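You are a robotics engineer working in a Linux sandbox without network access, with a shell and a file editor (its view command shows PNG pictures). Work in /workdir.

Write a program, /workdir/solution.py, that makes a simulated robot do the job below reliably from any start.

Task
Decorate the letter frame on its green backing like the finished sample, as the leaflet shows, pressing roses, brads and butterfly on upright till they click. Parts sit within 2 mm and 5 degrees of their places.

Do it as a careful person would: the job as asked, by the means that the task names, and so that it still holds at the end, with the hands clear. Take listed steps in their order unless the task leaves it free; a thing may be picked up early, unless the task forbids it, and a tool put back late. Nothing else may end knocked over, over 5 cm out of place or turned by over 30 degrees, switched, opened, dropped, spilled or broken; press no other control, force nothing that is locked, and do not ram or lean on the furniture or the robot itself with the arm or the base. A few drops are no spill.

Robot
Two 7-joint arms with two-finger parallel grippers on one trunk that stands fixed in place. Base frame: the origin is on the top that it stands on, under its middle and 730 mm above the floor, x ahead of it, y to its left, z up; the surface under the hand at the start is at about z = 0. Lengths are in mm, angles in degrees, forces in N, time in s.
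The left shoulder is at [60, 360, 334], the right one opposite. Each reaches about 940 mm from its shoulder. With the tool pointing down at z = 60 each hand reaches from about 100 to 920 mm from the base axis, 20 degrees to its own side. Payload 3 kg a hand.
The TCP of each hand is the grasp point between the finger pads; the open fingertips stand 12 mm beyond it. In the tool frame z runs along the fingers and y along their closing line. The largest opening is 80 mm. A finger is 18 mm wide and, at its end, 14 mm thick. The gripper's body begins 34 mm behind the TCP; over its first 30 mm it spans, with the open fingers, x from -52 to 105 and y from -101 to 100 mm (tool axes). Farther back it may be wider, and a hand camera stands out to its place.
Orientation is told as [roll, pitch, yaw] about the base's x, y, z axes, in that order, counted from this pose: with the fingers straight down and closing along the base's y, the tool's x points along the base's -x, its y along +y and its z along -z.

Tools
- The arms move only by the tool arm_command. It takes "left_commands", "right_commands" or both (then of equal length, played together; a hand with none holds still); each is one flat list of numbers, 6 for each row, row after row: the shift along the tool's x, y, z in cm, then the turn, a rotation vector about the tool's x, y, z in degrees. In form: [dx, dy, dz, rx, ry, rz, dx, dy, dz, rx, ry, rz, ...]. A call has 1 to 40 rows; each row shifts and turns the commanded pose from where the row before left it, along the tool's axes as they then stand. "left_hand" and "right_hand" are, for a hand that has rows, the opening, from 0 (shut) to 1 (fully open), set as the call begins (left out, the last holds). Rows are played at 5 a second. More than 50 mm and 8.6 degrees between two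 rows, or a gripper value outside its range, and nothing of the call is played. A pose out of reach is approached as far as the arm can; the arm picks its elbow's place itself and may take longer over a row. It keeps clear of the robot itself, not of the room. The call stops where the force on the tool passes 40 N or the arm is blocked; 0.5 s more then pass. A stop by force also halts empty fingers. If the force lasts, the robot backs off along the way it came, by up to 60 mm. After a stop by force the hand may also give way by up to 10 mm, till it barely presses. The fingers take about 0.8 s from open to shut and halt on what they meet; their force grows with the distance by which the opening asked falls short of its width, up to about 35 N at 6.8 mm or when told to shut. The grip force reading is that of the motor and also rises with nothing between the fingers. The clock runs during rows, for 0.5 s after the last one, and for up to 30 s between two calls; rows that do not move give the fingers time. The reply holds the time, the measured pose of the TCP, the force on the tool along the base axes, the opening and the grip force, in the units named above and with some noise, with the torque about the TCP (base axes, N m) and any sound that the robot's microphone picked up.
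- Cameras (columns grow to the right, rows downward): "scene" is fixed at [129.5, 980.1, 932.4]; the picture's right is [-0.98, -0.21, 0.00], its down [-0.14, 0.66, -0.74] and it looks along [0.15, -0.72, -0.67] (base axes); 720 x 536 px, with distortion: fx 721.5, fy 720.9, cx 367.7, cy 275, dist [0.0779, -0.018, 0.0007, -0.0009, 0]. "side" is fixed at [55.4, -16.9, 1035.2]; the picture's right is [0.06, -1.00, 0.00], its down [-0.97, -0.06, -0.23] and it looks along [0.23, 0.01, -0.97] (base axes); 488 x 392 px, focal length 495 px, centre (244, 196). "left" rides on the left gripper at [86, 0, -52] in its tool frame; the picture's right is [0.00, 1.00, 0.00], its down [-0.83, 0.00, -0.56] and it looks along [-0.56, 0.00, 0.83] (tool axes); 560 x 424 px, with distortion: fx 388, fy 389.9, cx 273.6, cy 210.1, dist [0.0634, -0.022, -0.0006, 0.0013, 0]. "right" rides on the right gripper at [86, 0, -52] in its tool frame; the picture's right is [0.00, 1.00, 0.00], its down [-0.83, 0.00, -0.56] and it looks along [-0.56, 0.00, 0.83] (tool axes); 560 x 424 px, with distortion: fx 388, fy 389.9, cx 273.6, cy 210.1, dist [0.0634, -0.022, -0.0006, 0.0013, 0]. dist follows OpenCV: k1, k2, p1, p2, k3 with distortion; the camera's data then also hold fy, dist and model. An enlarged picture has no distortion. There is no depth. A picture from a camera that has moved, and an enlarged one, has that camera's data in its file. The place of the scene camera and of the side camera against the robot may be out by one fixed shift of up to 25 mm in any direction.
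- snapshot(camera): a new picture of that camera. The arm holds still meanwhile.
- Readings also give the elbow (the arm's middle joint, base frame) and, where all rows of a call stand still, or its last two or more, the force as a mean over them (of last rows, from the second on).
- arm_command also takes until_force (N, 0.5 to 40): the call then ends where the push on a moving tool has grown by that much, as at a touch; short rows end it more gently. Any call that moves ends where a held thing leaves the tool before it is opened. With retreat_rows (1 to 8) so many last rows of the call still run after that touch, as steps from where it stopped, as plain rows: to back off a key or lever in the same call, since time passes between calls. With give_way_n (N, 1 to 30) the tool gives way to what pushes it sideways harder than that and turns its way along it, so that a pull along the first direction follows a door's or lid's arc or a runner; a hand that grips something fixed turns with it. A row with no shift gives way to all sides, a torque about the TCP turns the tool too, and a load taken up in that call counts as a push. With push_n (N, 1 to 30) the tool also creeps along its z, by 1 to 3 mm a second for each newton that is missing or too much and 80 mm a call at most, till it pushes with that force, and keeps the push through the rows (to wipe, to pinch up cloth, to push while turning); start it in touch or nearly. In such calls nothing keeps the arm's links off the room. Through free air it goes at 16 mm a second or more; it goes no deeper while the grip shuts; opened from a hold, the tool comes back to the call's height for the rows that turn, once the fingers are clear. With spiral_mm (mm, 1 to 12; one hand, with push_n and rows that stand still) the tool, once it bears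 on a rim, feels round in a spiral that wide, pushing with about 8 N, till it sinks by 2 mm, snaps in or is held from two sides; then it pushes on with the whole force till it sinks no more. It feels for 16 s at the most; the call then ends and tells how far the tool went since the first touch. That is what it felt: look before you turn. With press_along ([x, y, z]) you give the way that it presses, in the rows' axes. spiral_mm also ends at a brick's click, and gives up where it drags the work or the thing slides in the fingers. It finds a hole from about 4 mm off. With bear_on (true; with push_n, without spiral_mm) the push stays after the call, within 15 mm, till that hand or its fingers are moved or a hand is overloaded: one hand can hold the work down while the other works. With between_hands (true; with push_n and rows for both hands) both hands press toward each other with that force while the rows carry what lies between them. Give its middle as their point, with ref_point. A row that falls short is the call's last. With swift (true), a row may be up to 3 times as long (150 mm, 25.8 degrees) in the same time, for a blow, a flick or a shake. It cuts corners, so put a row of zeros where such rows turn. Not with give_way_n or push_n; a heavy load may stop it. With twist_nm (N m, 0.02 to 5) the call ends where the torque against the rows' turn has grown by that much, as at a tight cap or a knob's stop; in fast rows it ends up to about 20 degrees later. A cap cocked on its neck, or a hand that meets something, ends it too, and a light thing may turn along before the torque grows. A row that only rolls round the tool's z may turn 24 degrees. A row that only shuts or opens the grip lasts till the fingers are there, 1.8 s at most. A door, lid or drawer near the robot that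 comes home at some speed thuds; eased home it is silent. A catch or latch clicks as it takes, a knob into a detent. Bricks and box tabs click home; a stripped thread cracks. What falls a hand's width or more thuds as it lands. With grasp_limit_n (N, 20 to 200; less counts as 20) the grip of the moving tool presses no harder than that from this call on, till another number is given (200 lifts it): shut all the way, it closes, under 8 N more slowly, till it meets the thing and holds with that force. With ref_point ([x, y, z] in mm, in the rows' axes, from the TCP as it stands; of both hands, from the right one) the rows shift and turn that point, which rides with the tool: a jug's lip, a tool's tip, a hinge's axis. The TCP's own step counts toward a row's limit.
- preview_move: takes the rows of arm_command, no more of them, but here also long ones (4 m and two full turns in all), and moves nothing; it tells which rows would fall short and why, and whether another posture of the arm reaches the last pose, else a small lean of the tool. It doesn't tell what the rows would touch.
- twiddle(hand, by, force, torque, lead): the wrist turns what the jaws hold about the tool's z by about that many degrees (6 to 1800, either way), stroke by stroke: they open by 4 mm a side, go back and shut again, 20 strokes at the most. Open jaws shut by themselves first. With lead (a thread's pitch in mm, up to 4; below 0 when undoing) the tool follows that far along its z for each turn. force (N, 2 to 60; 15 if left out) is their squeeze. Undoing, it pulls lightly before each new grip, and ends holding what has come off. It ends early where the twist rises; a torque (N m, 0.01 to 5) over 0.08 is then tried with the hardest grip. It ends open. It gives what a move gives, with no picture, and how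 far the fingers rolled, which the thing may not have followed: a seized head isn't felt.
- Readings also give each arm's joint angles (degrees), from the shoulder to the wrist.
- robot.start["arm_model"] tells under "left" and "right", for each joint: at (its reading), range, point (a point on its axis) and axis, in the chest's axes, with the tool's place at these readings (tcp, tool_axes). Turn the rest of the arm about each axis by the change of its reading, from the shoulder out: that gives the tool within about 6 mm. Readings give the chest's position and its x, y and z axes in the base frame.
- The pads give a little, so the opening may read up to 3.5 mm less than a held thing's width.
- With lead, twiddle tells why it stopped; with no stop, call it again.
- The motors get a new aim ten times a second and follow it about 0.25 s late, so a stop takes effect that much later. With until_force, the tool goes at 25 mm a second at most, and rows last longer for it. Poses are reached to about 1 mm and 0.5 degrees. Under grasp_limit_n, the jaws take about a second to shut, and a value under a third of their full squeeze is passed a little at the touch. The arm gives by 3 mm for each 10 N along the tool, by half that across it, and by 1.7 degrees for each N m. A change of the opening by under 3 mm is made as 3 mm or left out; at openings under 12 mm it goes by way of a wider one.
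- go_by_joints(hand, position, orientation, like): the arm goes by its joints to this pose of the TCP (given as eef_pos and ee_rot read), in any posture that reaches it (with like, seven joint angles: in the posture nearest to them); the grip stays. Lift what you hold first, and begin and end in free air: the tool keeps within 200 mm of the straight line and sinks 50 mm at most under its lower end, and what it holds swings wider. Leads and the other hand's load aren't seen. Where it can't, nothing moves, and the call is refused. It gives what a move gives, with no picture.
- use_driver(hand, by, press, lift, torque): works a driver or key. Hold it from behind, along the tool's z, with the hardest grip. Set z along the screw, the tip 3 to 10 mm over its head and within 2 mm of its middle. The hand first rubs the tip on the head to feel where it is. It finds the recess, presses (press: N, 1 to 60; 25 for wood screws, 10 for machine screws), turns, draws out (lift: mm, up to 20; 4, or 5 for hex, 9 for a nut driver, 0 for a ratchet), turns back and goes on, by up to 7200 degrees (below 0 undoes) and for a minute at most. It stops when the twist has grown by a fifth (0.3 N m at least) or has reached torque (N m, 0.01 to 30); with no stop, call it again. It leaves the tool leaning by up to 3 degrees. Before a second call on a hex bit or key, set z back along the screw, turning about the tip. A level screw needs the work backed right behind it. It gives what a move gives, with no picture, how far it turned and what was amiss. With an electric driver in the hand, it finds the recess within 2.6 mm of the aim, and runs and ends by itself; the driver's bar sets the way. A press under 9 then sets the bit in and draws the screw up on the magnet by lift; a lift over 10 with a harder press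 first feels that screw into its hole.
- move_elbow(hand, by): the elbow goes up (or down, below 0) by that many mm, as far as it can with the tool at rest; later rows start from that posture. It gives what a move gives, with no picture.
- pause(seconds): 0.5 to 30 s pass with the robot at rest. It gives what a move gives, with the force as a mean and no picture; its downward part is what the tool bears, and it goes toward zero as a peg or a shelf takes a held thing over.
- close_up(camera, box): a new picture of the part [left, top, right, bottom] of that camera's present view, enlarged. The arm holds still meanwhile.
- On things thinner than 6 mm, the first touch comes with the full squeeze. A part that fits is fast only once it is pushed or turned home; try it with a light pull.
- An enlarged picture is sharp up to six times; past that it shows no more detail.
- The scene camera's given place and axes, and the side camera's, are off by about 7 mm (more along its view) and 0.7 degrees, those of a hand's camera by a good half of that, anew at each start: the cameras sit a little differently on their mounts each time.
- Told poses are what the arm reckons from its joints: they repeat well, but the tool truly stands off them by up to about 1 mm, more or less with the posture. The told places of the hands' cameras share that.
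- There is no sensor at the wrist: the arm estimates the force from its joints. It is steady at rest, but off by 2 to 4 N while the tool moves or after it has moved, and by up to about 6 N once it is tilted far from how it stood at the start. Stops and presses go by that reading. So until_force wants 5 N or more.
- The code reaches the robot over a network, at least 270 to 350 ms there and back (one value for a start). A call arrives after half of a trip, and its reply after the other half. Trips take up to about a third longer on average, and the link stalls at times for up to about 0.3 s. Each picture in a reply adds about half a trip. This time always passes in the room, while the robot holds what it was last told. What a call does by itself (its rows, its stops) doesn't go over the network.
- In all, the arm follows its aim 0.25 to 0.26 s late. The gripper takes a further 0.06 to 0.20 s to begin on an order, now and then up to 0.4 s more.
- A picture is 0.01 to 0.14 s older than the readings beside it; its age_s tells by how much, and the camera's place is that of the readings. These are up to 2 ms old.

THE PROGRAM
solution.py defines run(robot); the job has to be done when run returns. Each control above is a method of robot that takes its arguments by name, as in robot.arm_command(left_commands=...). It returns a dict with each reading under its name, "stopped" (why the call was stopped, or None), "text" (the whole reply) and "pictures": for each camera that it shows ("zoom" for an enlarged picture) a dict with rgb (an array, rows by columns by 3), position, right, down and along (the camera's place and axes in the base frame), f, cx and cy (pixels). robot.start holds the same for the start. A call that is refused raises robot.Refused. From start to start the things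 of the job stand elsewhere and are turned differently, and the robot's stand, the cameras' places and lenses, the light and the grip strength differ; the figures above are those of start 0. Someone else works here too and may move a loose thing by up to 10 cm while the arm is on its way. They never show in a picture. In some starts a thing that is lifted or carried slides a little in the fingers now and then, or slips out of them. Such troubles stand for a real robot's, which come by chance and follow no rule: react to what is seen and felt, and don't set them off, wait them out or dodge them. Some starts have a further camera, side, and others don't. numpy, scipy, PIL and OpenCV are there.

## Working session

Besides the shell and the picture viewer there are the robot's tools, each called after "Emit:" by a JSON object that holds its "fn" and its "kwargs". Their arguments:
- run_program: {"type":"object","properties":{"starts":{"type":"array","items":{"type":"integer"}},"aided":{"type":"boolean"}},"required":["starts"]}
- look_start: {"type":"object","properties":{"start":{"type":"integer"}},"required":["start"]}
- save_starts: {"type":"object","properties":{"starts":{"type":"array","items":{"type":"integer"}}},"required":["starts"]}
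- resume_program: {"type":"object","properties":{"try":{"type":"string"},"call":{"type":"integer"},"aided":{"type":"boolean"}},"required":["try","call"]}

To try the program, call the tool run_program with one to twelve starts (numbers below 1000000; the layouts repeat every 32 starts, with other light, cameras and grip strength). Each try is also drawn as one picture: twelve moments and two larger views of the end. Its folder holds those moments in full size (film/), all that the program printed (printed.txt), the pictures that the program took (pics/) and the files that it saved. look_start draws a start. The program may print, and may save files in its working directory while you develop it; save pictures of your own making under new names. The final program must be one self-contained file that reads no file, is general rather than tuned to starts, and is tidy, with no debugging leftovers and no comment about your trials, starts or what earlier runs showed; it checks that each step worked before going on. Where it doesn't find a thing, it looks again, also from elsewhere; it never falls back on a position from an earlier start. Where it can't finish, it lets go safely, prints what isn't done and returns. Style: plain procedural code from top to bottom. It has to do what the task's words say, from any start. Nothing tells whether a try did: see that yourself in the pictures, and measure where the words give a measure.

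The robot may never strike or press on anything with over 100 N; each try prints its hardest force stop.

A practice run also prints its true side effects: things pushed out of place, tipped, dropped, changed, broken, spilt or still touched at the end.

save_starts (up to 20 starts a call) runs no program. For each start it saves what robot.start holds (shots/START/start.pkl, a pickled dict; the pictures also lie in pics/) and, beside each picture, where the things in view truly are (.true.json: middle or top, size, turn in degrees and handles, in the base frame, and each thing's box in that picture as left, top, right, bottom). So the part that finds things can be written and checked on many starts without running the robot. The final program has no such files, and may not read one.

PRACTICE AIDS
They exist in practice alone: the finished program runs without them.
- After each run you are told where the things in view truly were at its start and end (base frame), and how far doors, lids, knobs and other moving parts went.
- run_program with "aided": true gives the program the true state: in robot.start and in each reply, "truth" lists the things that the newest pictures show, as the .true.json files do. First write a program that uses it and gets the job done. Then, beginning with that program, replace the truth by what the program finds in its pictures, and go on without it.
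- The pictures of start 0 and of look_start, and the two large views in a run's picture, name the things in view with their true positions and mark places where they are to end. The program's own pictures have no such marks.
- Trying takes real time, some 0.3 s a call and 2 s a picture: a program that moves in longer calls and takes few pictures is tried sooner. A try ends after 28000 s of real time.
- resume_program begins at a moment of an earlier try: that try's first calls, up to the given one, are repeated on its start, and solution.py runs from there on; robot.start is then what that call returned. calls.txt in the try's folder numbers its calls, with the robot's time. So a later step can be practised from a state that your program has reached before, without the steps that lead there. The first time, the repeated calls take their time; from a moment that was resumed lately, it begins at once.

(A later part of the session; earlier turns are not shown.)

```bash
cd /workdir; awk '/MOCK drop curled/{f=1} f&&n++<60' /tmp/mock5/log.txt | grep -v "^  \[" | cut -c1-170 | head -30; awk '/MOCK drop teal/{f=1} f&&n++<50' /tmp/mock5/log.txt | cut -c1-170 | head -42
```

```text
  MOCK drop curled swirl
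Setback: the curled swirl has slipped out of the fingers
ident 45 11 [372.0,-131.0,6.0] curled swirl [369.3,-148.9,6.3] yaw 0.9 tilt 3.0 m54 s0.72 o0.01
ident 46 1 [452.0,-88.0,14.0] None
ident 47 1 [247.0,-89.0,14.0] None
ident 48 1 [249.0,76.0,22.0] None
ident 50 11 [389.0,-175.0,6.0] curled swirl [369.4,-149.0,6.4] yaw 0.9 tilt 2.9 m57 s0.74 o0.01
ident 51 11 [374.0,-132.0,6.0] curled swirl [369.4,-148.8,6.4] yaw 1.0 tilt 4.3 m56 s0.74 o0.01
ident 53 11 [388.0,-174.0,6.0] curled swirl [369.0,-149.2,6.2] yaw 0.9 tilt 2.0 m63 s0.78 o0.01
ident 54 11 [373.0,-132.0,6.0] curled swirl [369.0,-149.2,6.2] yaw 0.9 tilt 1.3 m65 s0.80 o0.01
ident 56 1 [451.0,-86.0,22.0] None
ident 57 1 [452.0,77.0,22.0] None
ident 58 11 [372.0,-134.0,6.0] curled swirl [368.4,-149.7,6.1] yaw -2.3 tilt 1.8 m22 s0.54 o0.01
ident 59 1 [248.0,-87.0,14.0] None
ident 60 1 [247.0,77.0,14.0] None
  MOCK moved butterfly
ident 69 11 [227.0,309.0,6.0] butterfly [230.7,329.0,6.2] yaw -97.3 tilt 1.3 m82 s0.73 o0.02
ident 70 11 [174.0,354.0,6.0] None
SEAT curled swirl [-65.0,70.0,8.0] t 201.4 real 40 cpu 40 call 160 MISSING 
plan long swirl right [472.0,-339.2,21.5] yaw 38 lean 1 w 13 cost 4.8 direct
ident 71 1 [471.0,-329.0,6.0] long swirl [471.4,-329.0,6.5] yaw -36.0 tilt 0.6 m106 s0.82 o0.01
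plan long swirl right [471.8,-339.3,21.9] yaw 38 lean 0 w 13 cost -0.7 direct
measure [71, 72] long swirl [471.4,-329.0,6.3] yaw -35.9 tilt 1.1 s0.79 moved [0.09,0.07,-0.45] [0.1,-0.4,0.0]
plan long swirl right [471.8,-339.3,21.4] yaw 38 lean 0 w 13 cost -0.8 direct
  MOCK drop teal rose
  [504] t749.3 arm l [358.75,-75.14,169.9] [-0.21,0.05,-29.91] F[0,0,0] o0.0/0   stopped in row 1: the held thing left the tool STOP
Setback: the teal rose has slipped out of the fingers
  [505] t750.8 arm l [358.75,-75.14,169.9] [-0.21,0.05,-29.91] F[0,0,0] o8.0/0  {'left_hand': 0.1}  
  [506] t753.1 go_ l [428.09,360.0,611.51] [-0.0,0.0,0.0] F[0,0,0] o8.0/0 [-0,-28,0,105,0,103,0]   
  [507] t755.4 go_ r [398.17,-60.01,338.8] [0.0,34.0,21.0] F[0,0,0] o22.8/0 [34,4,3,111,9,98,15]   
  [508] t756.5 arm r [398.17,-60.01,338.8] [0.0,34.0,21.0] F[0,0,0] o22.8/0    
ident 183 1 [375.0,-83.0,22.0] teal rose [359.0,-75.0,22.9] yaw -89.7 tilt 1.0 m64 s0.69 o0.03
plan teal rose right [359.1,-74.7,39.9] yaw 15 lean 0 w 23.6 cost 3.7 direct
  [511] t759.8 go_ r [373.34,-68.6,169.77] [-0.94,0.34,15.33] F[0,0,0] o22.8/0 [22,-4,21,150,1,34,27]   
  [512] t760.9 arm r [373.34,-68.6,169.77] [-0.94,0.34,15.33] F[0,0,0] o22.8/0    
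ident 184 1 [359.0,-75.0,22.0] teal rose [359.0,-74.9,22.4] yaw -90.0 tilt 0.7 m78 s0.91 o0.03
plan teal rose right [358.6,-74.9,40.1] yaw 15 lean 0 w 23.6 cost -0.0 direct
  [514] t763.1 arm r [358.46,-74.86,85.1] [-0.14,-0.33,15.06] F[0,0,0] o32.6/0  {'right_hand': 0.41}  
measure [184, 185] teal rose [358.9,-74.9,22.3] yaw -90.1 tilt 0.5 s0.90 moved [0.22,0.03,-0.76] [-0.1,-0.1,-0.1]
plan teal rose right [358.8,-74.9,39.3] yaw 15 lean 0 w 23.6 cost -0.4 direct
  [516] t766.7 arm r [358.8,-74.89,39.33] [-0.23,-0.43,14.91] F[0,0,0] o32.6/0  {'until_force': 8.0, 'right_hand': 0.41}  
  [517] t769.0 arm r [358.8,-74.89,39.33] [-0.23,-0.43,14.91] F[0,0,0] o3.7/20  {'grasp_limit_n': 25.0, 'right_hand': 0.0}  
Setback: the fingers did not close on the teal rose as they should
  [518] t770.5 arm r [358.8,-74.89,39.33] [-0.23,-0.43,14.91] F[0,0,0] o11.7/0  {'right_hand': 0.15}  
  [519] t772.8 arm r [372.8,-70.72,145.11] [-0.23,-0.43,14.91] F[0,0,0] o11.7/0    
plan teal rose right [358.8,-74.9,39.3] yaw -165 lean 0 w 23.6 cost 4.3 direct
  [520] t775.1 go_ r [364.32,-79.08,146.12] [-1.24,1.69,74.85] F[0,0,0] o11.7/0 [-18,-4,62,153,2,29,-33]   
  [521] t777.4 go_ r [355.91,-81.4,156.35] [0.54,2.14,134.83] F[0,0,0] o11.7/0 [5,-6,40,155,3,31,-93]   
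  [522] t779.7 go_ r [343.7,-78.38,169.22] [0.23,0.43,-165.09] F[0,0,0] o11.7/0 [27,-8,19,156,4,32,-153]   
  [523] t780.8 arm r [343.7,-78.38,169.22] [0.23,0.43,-165.09] F[0,0,0] o11.7/0    
ident 186 1 [359.0,-75.0,22.0] teal rose [359.0,-74.9,22.4] yaw -90.0 tilt 1.2 m80 s0.90 o0.03
plan teal rose right [359.4,-74.7,39.6] yaw -165 lean -1 w 23.6 cost -0.3 direct
  [525] t783.0 arm r [359.69,-74.5,84.63] [0.19,-0.96,-165.02] F[0,0,0] o32.6/0  {'right_hand': 0.41}  
measure [186, 187] teal rose [359.0,-74.9,22.2] yaw -90.0 tilt 1.0 s0.90 moved [-0.14,-0.02,-0.45] [0.1,0.1,0.0]
plan teal rose right [359.2,-74.8,39.2] yaw -165 lean -1 w 23.6 cost -0.0 direct
  [527] t786.6 arm r [359.24,-74.79,39.19] [0.07,-0.99,-165.01] F[0,0,0] o32.6/0  {'until_force': 8.0, 'right_hand': 0.41}  
  [528] t788.9 arm r [359.24,-74.79,39.19] [0.07,-0.99,-165.01] F[0,0,0] o3.7/20  {'grasp_limit_n': 25.0, 'right_hand': 0.0}  
Setback: the fingers did not close on the teal rose as they should
  [529] t790.4 arm r [359.24,-74.79,39.19] [0.07,-0.99,-165.01] F[0,0,0] o11.7/0  {'right_hand': 0.15}  
  [530] t792.7 arm r [345.6,-78.31,145.26] [0.07,-0.99,-165.01] F[0,0,0] o11.7/0    
plan teal rose left [359.2,-74.8,39.2] yaw 15 lean 1 w 23.6 cost 4.3 direct
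  [531] t795.0 go_ r [457.6,-130.19,285.3] [0.9,0.66,130.38] F[0,0,0] o11.7/0 [17,-12,13,139,2,54,-102]   
  [532] t797.3 go_ r [493.74,-238.4,451.89] [-0.42,1.09,65.38] F[0,0,0] o11.7/0 [8,-20,7,122,1,78,-51]   
  [533] t799.6 go_ r [428.09,-360.0,611.51] [-0.0,0.0,0.0] F[0,0,0] o11.7/0 [0,-28,-0,105,-0,103,0]   
  [534] t801.9 go_ l [525.04,139.67,392.21] [5.89,-2.52,9.21] F[0,0,0] o8.0/0 [-2,-8,28,118,-3,71,36]   
  [535] t804.2 go_ l [374.77,-70.47,168.92] [-0.07,0.99,14.99] F[0,0,0] o8.0/0 [23,13,30,130,-9,39,75]   
```

```bash
cd /workdir; ls; wc -l src/*
```

```text
G.pkl
an1.py
an2.py
an3.py
ba.py
ba2.py
build.py
cals.pkl
data.py
dev_head.py
exp1.py
inst.py
kin.py
mktab.py
mock.py
mod1.py
mod2.py
mod3.py
montage.py
pics
ref.pkl
rows.pkl
run1.py
run2.py
run3.py
run4.py
run5.py
run6.py
run7.py
run8.py
runs
shots
solution.py
src
src_old3
src_old4
start0
t1.py
t2.py
t3.py
t4.py
t5.py
t6.py
t7.py
t8.py
t9.py
t_cal.py
tables.json
tables0.py
tr1.py
tr2.py
truth.py
v
vw.py
xlib.py
yb.json
   11 src/00_head.py
  181 src/10_arm.py
  158 src/20_motion.py
   92 src/30_pictures.py
  125 src/35_edges.py
   59 src/40_tables.py
   89 src/42_shapes.py
   63 src/44_kinds.py
   71 src/45_fitting.py
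  148 src/50_spotting.py
  225 src/55_search.py
  171 src/60_planning.py
  171 src/70_handling.py
   86 src/80_seating.py
  135 src/90_run.py
 1785 total
```

```bash
cd /workdir; cat src/00_head* src/10_arm* src/20_motion*
```

```text
"""Decorates the letter frame: finds the parts with the hand cameras and sets them on their pegs in the leaflet's order."""
from types import SimpleNamespace

import cv2
import numpy as np
from numpy.linalg import norm
from scipy.interpolate import CubicSpline
from scipy.optimize import least_squares
from scipy.spatial.transform import Rotation


# ---------------------------------------------------------------- geometry

UP = np.array([0.0, 0.0, 1.0])
DOWN = np.diag([-1.0, 1.0, -1.0])


def turn(axis, degrees):
    """Rotation matrices about x, y or z (axis 0, 1, 2) for one angle or many."""
    a = np.radians(degrees)
    i, j = (axis + 1) % 3, (axis + 2) % 3
    R = np.zeros(np.shape(a) + (3, 3))
    R[..., axis, axis] = 1
    R[..., i, i] = R[..., j, j] = np.cos(a)
    R[..., j, i] = np.sin(a)
    R[..., i, j] = -np.sin(a)
    return R


def twist(vector):
    """Rotation matrix of a rotation vector in degrees."""
    return Rotation.from_rotvec(vector, degrees=True).as_matrix()


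def twist_of(R):
    return Rotation.from_matrix(R).as_rotvec(degrees=True)


def tool_axes(yaw, lean=0.0, roll=0.0):
    """Tool pointing down; a positive lean tips it about its closing line, raising the camera."""
    return turn(2, yaw) @ turn(1, lean) @ turn(0, roll) @ DOWN


def wrap(degrees, period=360.0):
    return (degrees + period / 2) % period - period / 2


def unit(v):
    return v / np.maximum(norm(v, axis=-1, keepdims=True), 1e-9)


def heading(v):
    return np.degrees(np.arctan2(v[1], v[0]))


def within(points, width, height, u=0.0, v=0.0):
    return (abs(points[..., 0] - u) < width / 2) & (abs(points[..., 1] - v) < height / 2)


def tilt_of(R):
    return np.degrees(np.arccos(np.clip(R[2, 2], -1, 1)))


# ---------------------------------------------------------------- the arms' model

HANDS = ("left", "right")
OTHER = {"left": "right", "right": "left"}
MIRROR = {"left": -1.0, "right": 1.0}
SHOULDER = {"left": np.array([60.0, 360.0, 334.0]), "right": np.array([60.0, -360.0, 334.0])}
LINKS = [(0, 0, 0), (0, 0, -90), (0, 316, 90), (82.5, 0, 90), (-82.5, 384, -90), (0, 0, 90), (88, 0, 90)]
JOINT_LOW = np.array([-164.0, -99, -164, 6, -164, -33, -209])
JOINT_HIGH = np.array([164.0, 99, 164, 169, 164, 179, 119])
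REST = np.array([0.0, -28, 0, 105, 0, 103, 0])

# Balls that cover an arm: link, centre in that link's axes, radius. Link 7 is the tool.
ARM_BALLS = np.array(
    [(1, 0, 0, z, 62) for z in (-65, 0, 65)]
    + [(2, 0, 0, z, 60) for z in (-230, -170, -110)] + [(2, 35, 35, -55, 58)]
    + [(3, 0, 0, z, 60) for z in (-52, 0, 52)] + [(3, -45, 45, 30, 58)]
    + [(4, 0, 0, -285, 60), (4, 0, 15, -225, 58), (4, 0, 60, -165, 40), (4, 0, 80, -115, 32),
       (4, 0, 80, -65, 38), (4, 0, 65, 0, 54), (4, 0, 0, 0, 54)]
    + [(6, 0, 0, z, 47) for z in (-35, 5, 45, 70)] + [(6, 38, 38, 80, 26), (6, 50, 50, 80, 22)], float)
TOOL_BALLS = np.array(
    [(7, 0, y, z, 25) for y in (-80, -48, -16, 16, 48, 80) for z in (-58, -98)]
    + [(7, -36, 0, -58, 21), (7, 55, 0, -74, 12), (7, 87, 0, -54, 20)], float)
NO_LOAD = np.zeros((0, 5))
FINGERTIP = 12.0


def link_frames(hand, joints):
    """Origins and axes of the seven links and the tool for each row of joint readings."""
    s = MIRROR[hand]
    q = np.atleast_2d(joints) * [s, 1, s, -1, s, -1, s] + [0, 0, 0, 0, 0, 180, 45 * s]
    p, R = np.tile(SHOULDER[hand], (len(q), 1)), np.tile(np.eye(3), (len(q), 1, 1))
    origins, axes = [], []
    for i, (a, d, alpha) in enumerate(LINKS):
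        p = p + R[:, :, 0] * a
        R = R @ turn(0, alpha) @ turn(2, q[:, i])
        p = p + R[:, :, 2] * d
        origins.append(p)
        axes.append(R)
    origins.append(p + R[:, :, 2] * 207)
    axes.append(R @ turn(2, 180 - 45 * s))
    return np.stack(origins, 1), np.stack(axes, 1)


def postures(hand, p, R, step=6.0):
    """All joint readings that put the tool at this pose, the last joint taken in steps."""
    s = MIRROR[hand]
    q7 = np.arange(-162, 163, step)
    R6 = R @ turn(2, 45 * s - 180 - q7) @ turn(0, -90)
    v = SHOULDER[hand] - (p - 207 * R[:, 2] - 88 * R6[:, :, 0])
    upper, fore = np.hypot(316, 82.5), np.hypot(384, 82.5)
    bend = (upper ** 2 + fore ** 2 - (v * v).sum(1)) / (2 * upper * fore)
    q4 = np.arccos(np.clip(bend, -1, 1)) - np.arctan(82.5 / 316) - np.arctan(82.5 / 384) - np.pi
    across = np.sign(82.5 - 82.5 * np.cos(q4) - 316 * np.sin(q4))
    v6 = np.einsum("nij,ni->nj", R6, v)
    along = (82.5 * np.sin(q4) - 316 * np.cos(q4) - 384) / np.hypot(v6[:, 0], v6[:, 1])
    ok = (abs(bend) < 1) & (abs(along) < 1)
    q4, q7, R6, v, v6, across, along = (a[ok] for a in (np.degrees(q4), q7, R6, v, v6, across, along))
    found = []
    for wrist in (1, -1):
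        q6 = np.degrees(np.arctan2(v6[:, 0], v6[:, 1]) + wrist * np.arccos(along))
        R5 = R6 @ turn(2, -q6) @ turn(0, -90)
        v5 = np.einsum("nij,ni->jn", R5, v)
        q5 = -np.degrees(np.arctan2(v5[1] * across, v5[0] * across))
        R3 = R5 @ turn(2, -q5) @ turn(0, 90) @ turn(2, -q4) @ turn(0, -90)
        for e in (1, -1):
            q1 = np.degrees(np.arctan2(e * R3[:, 1, 2], e * R3[:, 0, 2]))
            q2 = e * np.degrees(np.arccos(np.clip(R3[:, 2, 2], -1, 1)))
            q3 = np.degrees(np.arctan2(e * R3[:, 2, 1], -e * R3[:, 2, 0]))
            found.append(np.c_[s * q1, q2, s * q3, -q4, s * q5, wrap(180 - q6), s * q7 - 45])
    J = np.concatenate(found)
    return J[((J > JOINT_LOW + 1) & (J < JOINT_HIGH - 1)).all(1)]


def ball_centres(hand, joints, balls):
    origins, axes = link_frames(hand, joints)
    link = balls[:, 0].astype(int)
    return origins[:, link] + np.einsum("nkij,kj->nki", axes[:, link], balls[:, 1:4])


def box_distance(c, low, high):
    return norm(np.maximum(np.maximum(np.subtract(low, c), c - high), 0), axis=-1)


def room_distance(job, c):
    """Distance of points from the walls, the leaflet and sample, the pole and the fixed cameras."""
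    x, y, z = c[..., 0], c[..., 1], c[..., 2]
    middle = job.backing.p[1]
    display = np.maximum.reduce([(520 + 0.5 * z - x) / 1.118, z - 272, y - middle - 370])
    rise = np.maximum(z - 120, 0)
    pole = np.hypot(x + 0.09 * rise, y) - 22 - 0.2 * rise
    foot = np.minimum(box_distance(c, (-125, -30, 85), (72, 30, 122)), np.maximum(np.hypot(x, y) - 47, z - 90))
    chair = np.maximum(x + 170, z - 260)
    cameras = [norm(c - place, axis=-1) - 60 for place in job.fixed_cameras]
    return np.minimum.reduce([745 - x, y - middle + 625, display, pole, foot, chair] + cameras)


def column_distance(hand, c):
    """Distance of points from the space round an arm's foot and column that the controller keeps free."""
    r = np.hypot(c[..., 0] - 60, c[..., 1] - 0.99 * SHOULDER[hand][1])
    drums = [np.stack([r - radius, c[..., 2] - top]) for radius, top in ((102, 95), (91, 146), (70, 300))]
    return np.min([np.minimum(d.max(0), 0) + norm(np.maximum(d, 0), axis=0) for d in drums], 0)


def clearance(job, hand, joints, floor=0.0, other=REST, opening=80.0):
    """Free space round an arm and its load in each posture: to the room, the other arm, itself and a level floor."""
    balls = np.r_[ARM_BALLS, TOOL_BALLS, [(7, 0, side * (opening / 2 + 6), 0, 13) for side in (-1, 0, 1)], job.load[hand]]
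    link, radius = balls[:, 0], balls[:, 4]
    c = ball_centres(hand, joints, balls)
    fixed = np.minimum.reduce([room_distance(job, c), column_distance(OTHER[hand], c), c[..., 2] - floor])
    fixed[:, link >= 4] = np.minimum(fixed[:, link >= 4], column_distance(hand, c[:, link >= 4]))
    gaps = [(fixed - radius).min(1)]
    far = np.r_[ARM_BALLS, TOOL_BALLS]
    wrist, inner = (link >= 6) | (link == 4) & (balls[:, 3] > -100), link <= 2
    for a, ra, b, rb in [(c[:, wrist], radius[wrist], c[:, inner], radius[inner]),
                         (c, radius + 30, ball_centres(OTHER[hand], other, far), far[:, 4])]:
        squared = (a * a).sum(2)[:, :, None] + (b * b).sum(2)[:, None] - 2 * a @ b.transpose(0, 2, 1)
        gaps.append((np.sqrt(np.maximum(squared, 0)) - ra[:, None] - rb).min((1, 2)))
    return np.minimum.reduce(gaps)


def strain(hand, joints):
    """How awkward each posture is: near a joint's end, near a singularity, or with the elbow swung out."""
    origins, axes = link_frames(hand, joints)
    spin = axes[:, :7, :, 2]
    jacobian = np.concatenate([np.cross(spin, origins[:, 7:] - origins[:, :7]) / 300, spin], 2)
    weakest = np.linalg.svd(jacobian, compute_uv=False)[:, -1]
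    room = np.minimum(joints - JOINT_LOW, JOINT_HIGH - joints) / [15, 12, 15, 9, 15, 12, 20]
    return (4 * (np.maximum(1 - room, 0) ** 2).sum(1) + 6 * np.maximum(1 - weakest / 0.2, 0) ** 2
            + (joints[:, 2] / 110) ** 2 + (joints[:, 4] / 160) ** 2 + (joints[:, 0] / 130) ** 2)
# ---------------------------------------------------------------- moving

CRUISE_FLOOR = 44.0
STILL = [0.0] * 6


class Setback(Exception):
    """A step did not come off; the caller looks again and tries anew."""


def pose(job, hand):
    """The tool's measured place and axes."""
    turned = Rotation.from_euler("xyz", job.now[hand + "_ee_rot"], degrees=True).as_matrix()
    return job.now[hand + "_eef_pos"] + job.bias[hand], turned @ DOWN


def joints_now(job, hand):
    return np.array(job.now[hand + "_joint angles"], float)


def opening_now(job, hand):
    return job.now[hand + "_opening"]


def forget(job, part):
    job.loose = [other for other in job.loose if other is not part]


def lose(job, part, where):
    """Notes that a part is no longer where it was, and where to look for it first."""
    forget(job, part)
    job.lost_at = np.r_[where[:2], 0]


def command(job, hand, control, arguments):
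    """Runs a control of the robot, listens for a click, and notices if the held part has gone."""
    try:
        job.now = control(**arguments)
    except job.robot.Refused as refusal:
        raise Setback(f"the arm refused a move: {refusal}") from None
    stopped, part = job.now["stopped"], job.held
    job.clicked |= any(line.startswith("heard") and ("snap" in line or "click" in line) for line in job.now["text"].splitlines())
    if stopped or norm(pose(job, hand)[0] - job.aim[hand][0]) > 8:
        job.aim[hand] = pose(job, hand)
    if part and hand == job.hand:
        opening, squeeze = opening_now(job, hand), job.now[hand + "_finger_force"]
        if "left the tool" in str(stopped) or opening < 4 or opening < part.grip - 0.5 and squeeze < 1:
            job.held, job.load[hand] = None, NO_LOAD
            lose(job, part, pose(job, hand)[0])
            raise Setback(f"the {part.kind} has slipped out of the fingers")
    return stopped


def play(job, hand, rows, opening=None, **options):
    """One arm_command for one hand; gives the reason if it was stopped."""
    options[hand + "_commands"] = [float(v) for row in rows for v in row]
    if opening is not None:
        options[hand + "_hand"] = float(np.clip(opening / 80, 0, 1))
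    return command(job, hand, job.robot.arm_command, options)


def slide(job, hand, legs, rest=0, **options):
    """Moves the tool along straight legs, each given by the place and axes at its end and a speed."""
    rows = []
    for p, R, speed in legs:
        p0, R0 = job.aim[hand]
        spin = twist_of(R0.T @ R)
        count = int(np.ceil(max(norm(p - p0) / (0.2 * speed), norm(spin) / 8, 1)))
        rows += [np.r_[(R0 @ twist(spin * i / count)).T @ (p - p0) / count / 10, spin / count] for i in range(count)]
        job.aim[hand] = (p, R)
    return play(job, hand, rows + [STILL] * rest, **options)


def move(job, hand, p, R, **options):
    """A straight move through free air that has to arrive."""
    if slide(job, hand, [(p, R, 150)], 1, **options) or norm(pose(job, hand)[0] - p) > 4:
        raise Setback("the arm did not get to its place")


def between(a, b, step=4.0):
    return np.linspace(a, b, int(abs(b - a).max() / step) + 2)


def way_is_free(job, hand, a, b, needed):
    return clearance(job, hand, between(a, b), CRUISE_FLOOR - needed, joints_now(job, OTHER[hand])).min() >= needed


def find_way(job, hand, start, goal, roundabout):
    """Postures to pass through from start to goal, all clear of the room and the robot."""
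    other = joints_now(job, OTHER[hand])
    most = clearance(job, hand, np.array([start, goal]), 0, other).min()
    for needed in (min(20, most - 2), min(8, most - 5)):
        if not roundabout and way_is_free(job, hand, start, goal, needed):
            return [goal]
        share = job.random.uniform(0, 1, (600, 1))
        vias = start + share * (goal - start) + job.random.normal(0, 1, (600, 7)) * job.random.uniform(3, 35, (600, 1))
        vias += job.random.uniform(0, 1, (600, 1)) ** 2 * (REST - vias) * [1, 1, 1, 1, 0, 1, 0]
        vias = np.clip(vias, JOINT_LOW + 8, JOINT_HIGH - 8)
        vias = vias[clearance(job, hand, vias, CRUISE_FLOOR, other) > (70 if roundabout else 25)]
        vias = vias[np.argsort(norm(vias - start, axis=1) + norm(vias - goal, axis=1))][:120]
        outward, inward = [], []
        for via in vias:
            leaves, arrives = way_is_free(job, hand, start, via, needed), way_is_free(job, hand, via, goal, needed)
            if leaves and arrives:
                return [via, goal]
            if leaves or arrives:
                (outward if leaves else inward).append(via)
        for a in outward[:6]:
            for b in inward[:6]:
                if way_is_free(job, hand, a, b, needed):
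                    return [a, b, goal]
    raise Setback("there is no free way for the arm")


def swing(job, hand, goal, target=None, roundabout=False):
    """Takes the arm by its joints to a posture, in legs short enough to keep to the checked way."""
    stops = [joints_now(job, hand)]
    for corner in find_way(job, hand, stops[0], goal, roundabout):
        stops += list(between(stops[-1], corner, 75.0)[1:])
    origins, axes = link_frames(hand, np.array(stops))
    for i in range(1, len(stops)):
        p, R = target if target and i == len(stops) - 1 else (origins[i, 7], axes[i, 7])
        angles = Rotation.from_matrix(R @ DOWN).as_euler("xyz", degrees=True)
        before = job.now
        try:
            stopped = command(job, hand, job.robot.go_by_joints, {
                "hand": hand, "position": (p - job.bias[hand]).tolist(), "orientation": angles.tolist(), "like": stops[i].tolist()})
        except Setback:
            if roundabout or job.now is not before:
                raise
            return swing(job, hand, goal, target, True)
        if stopped or norm(pose(job, hand)[0] - p) > 8:
            raise Setback("the arm was stopped on its way")
        job.aim[hand] = (p, R)


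def park(job, hand):
    if abs(joints_now(job, hand) - REST).max() > 5:
        swing(job, hand, REST)


def best_posture(job, hand, p, R, near, floor=0.0, pull=1.0, opening=80.0):
    """The easiest posture for a tool pose, with a liking for those near a given one; and its cost."""
    J = postures(hand, p, R)
    if not len(J):
        return None, np.inf
    free = clearance(job, hand, J, floor, opening=opening)
    cost = strain(hand, J) + 6 * np.maximum(1 - free / 25, 0) ** 2 + 8 * np.maximum(3 - free, 0)
    cost += pull * (norm(J - near, axis=1) / 150) ** 2
    return J[np.argmin(cost)], cost.min()


def go_to(job, hand, p, R, posture):
    """Takes the tool through free air to a pose, after getting the other arm out of the way."""
    park(job, OTHER[hand])
    job.hand = hand
    swing(job, hand, posture, (p, R))
    play(job, hand, [STILL])
```

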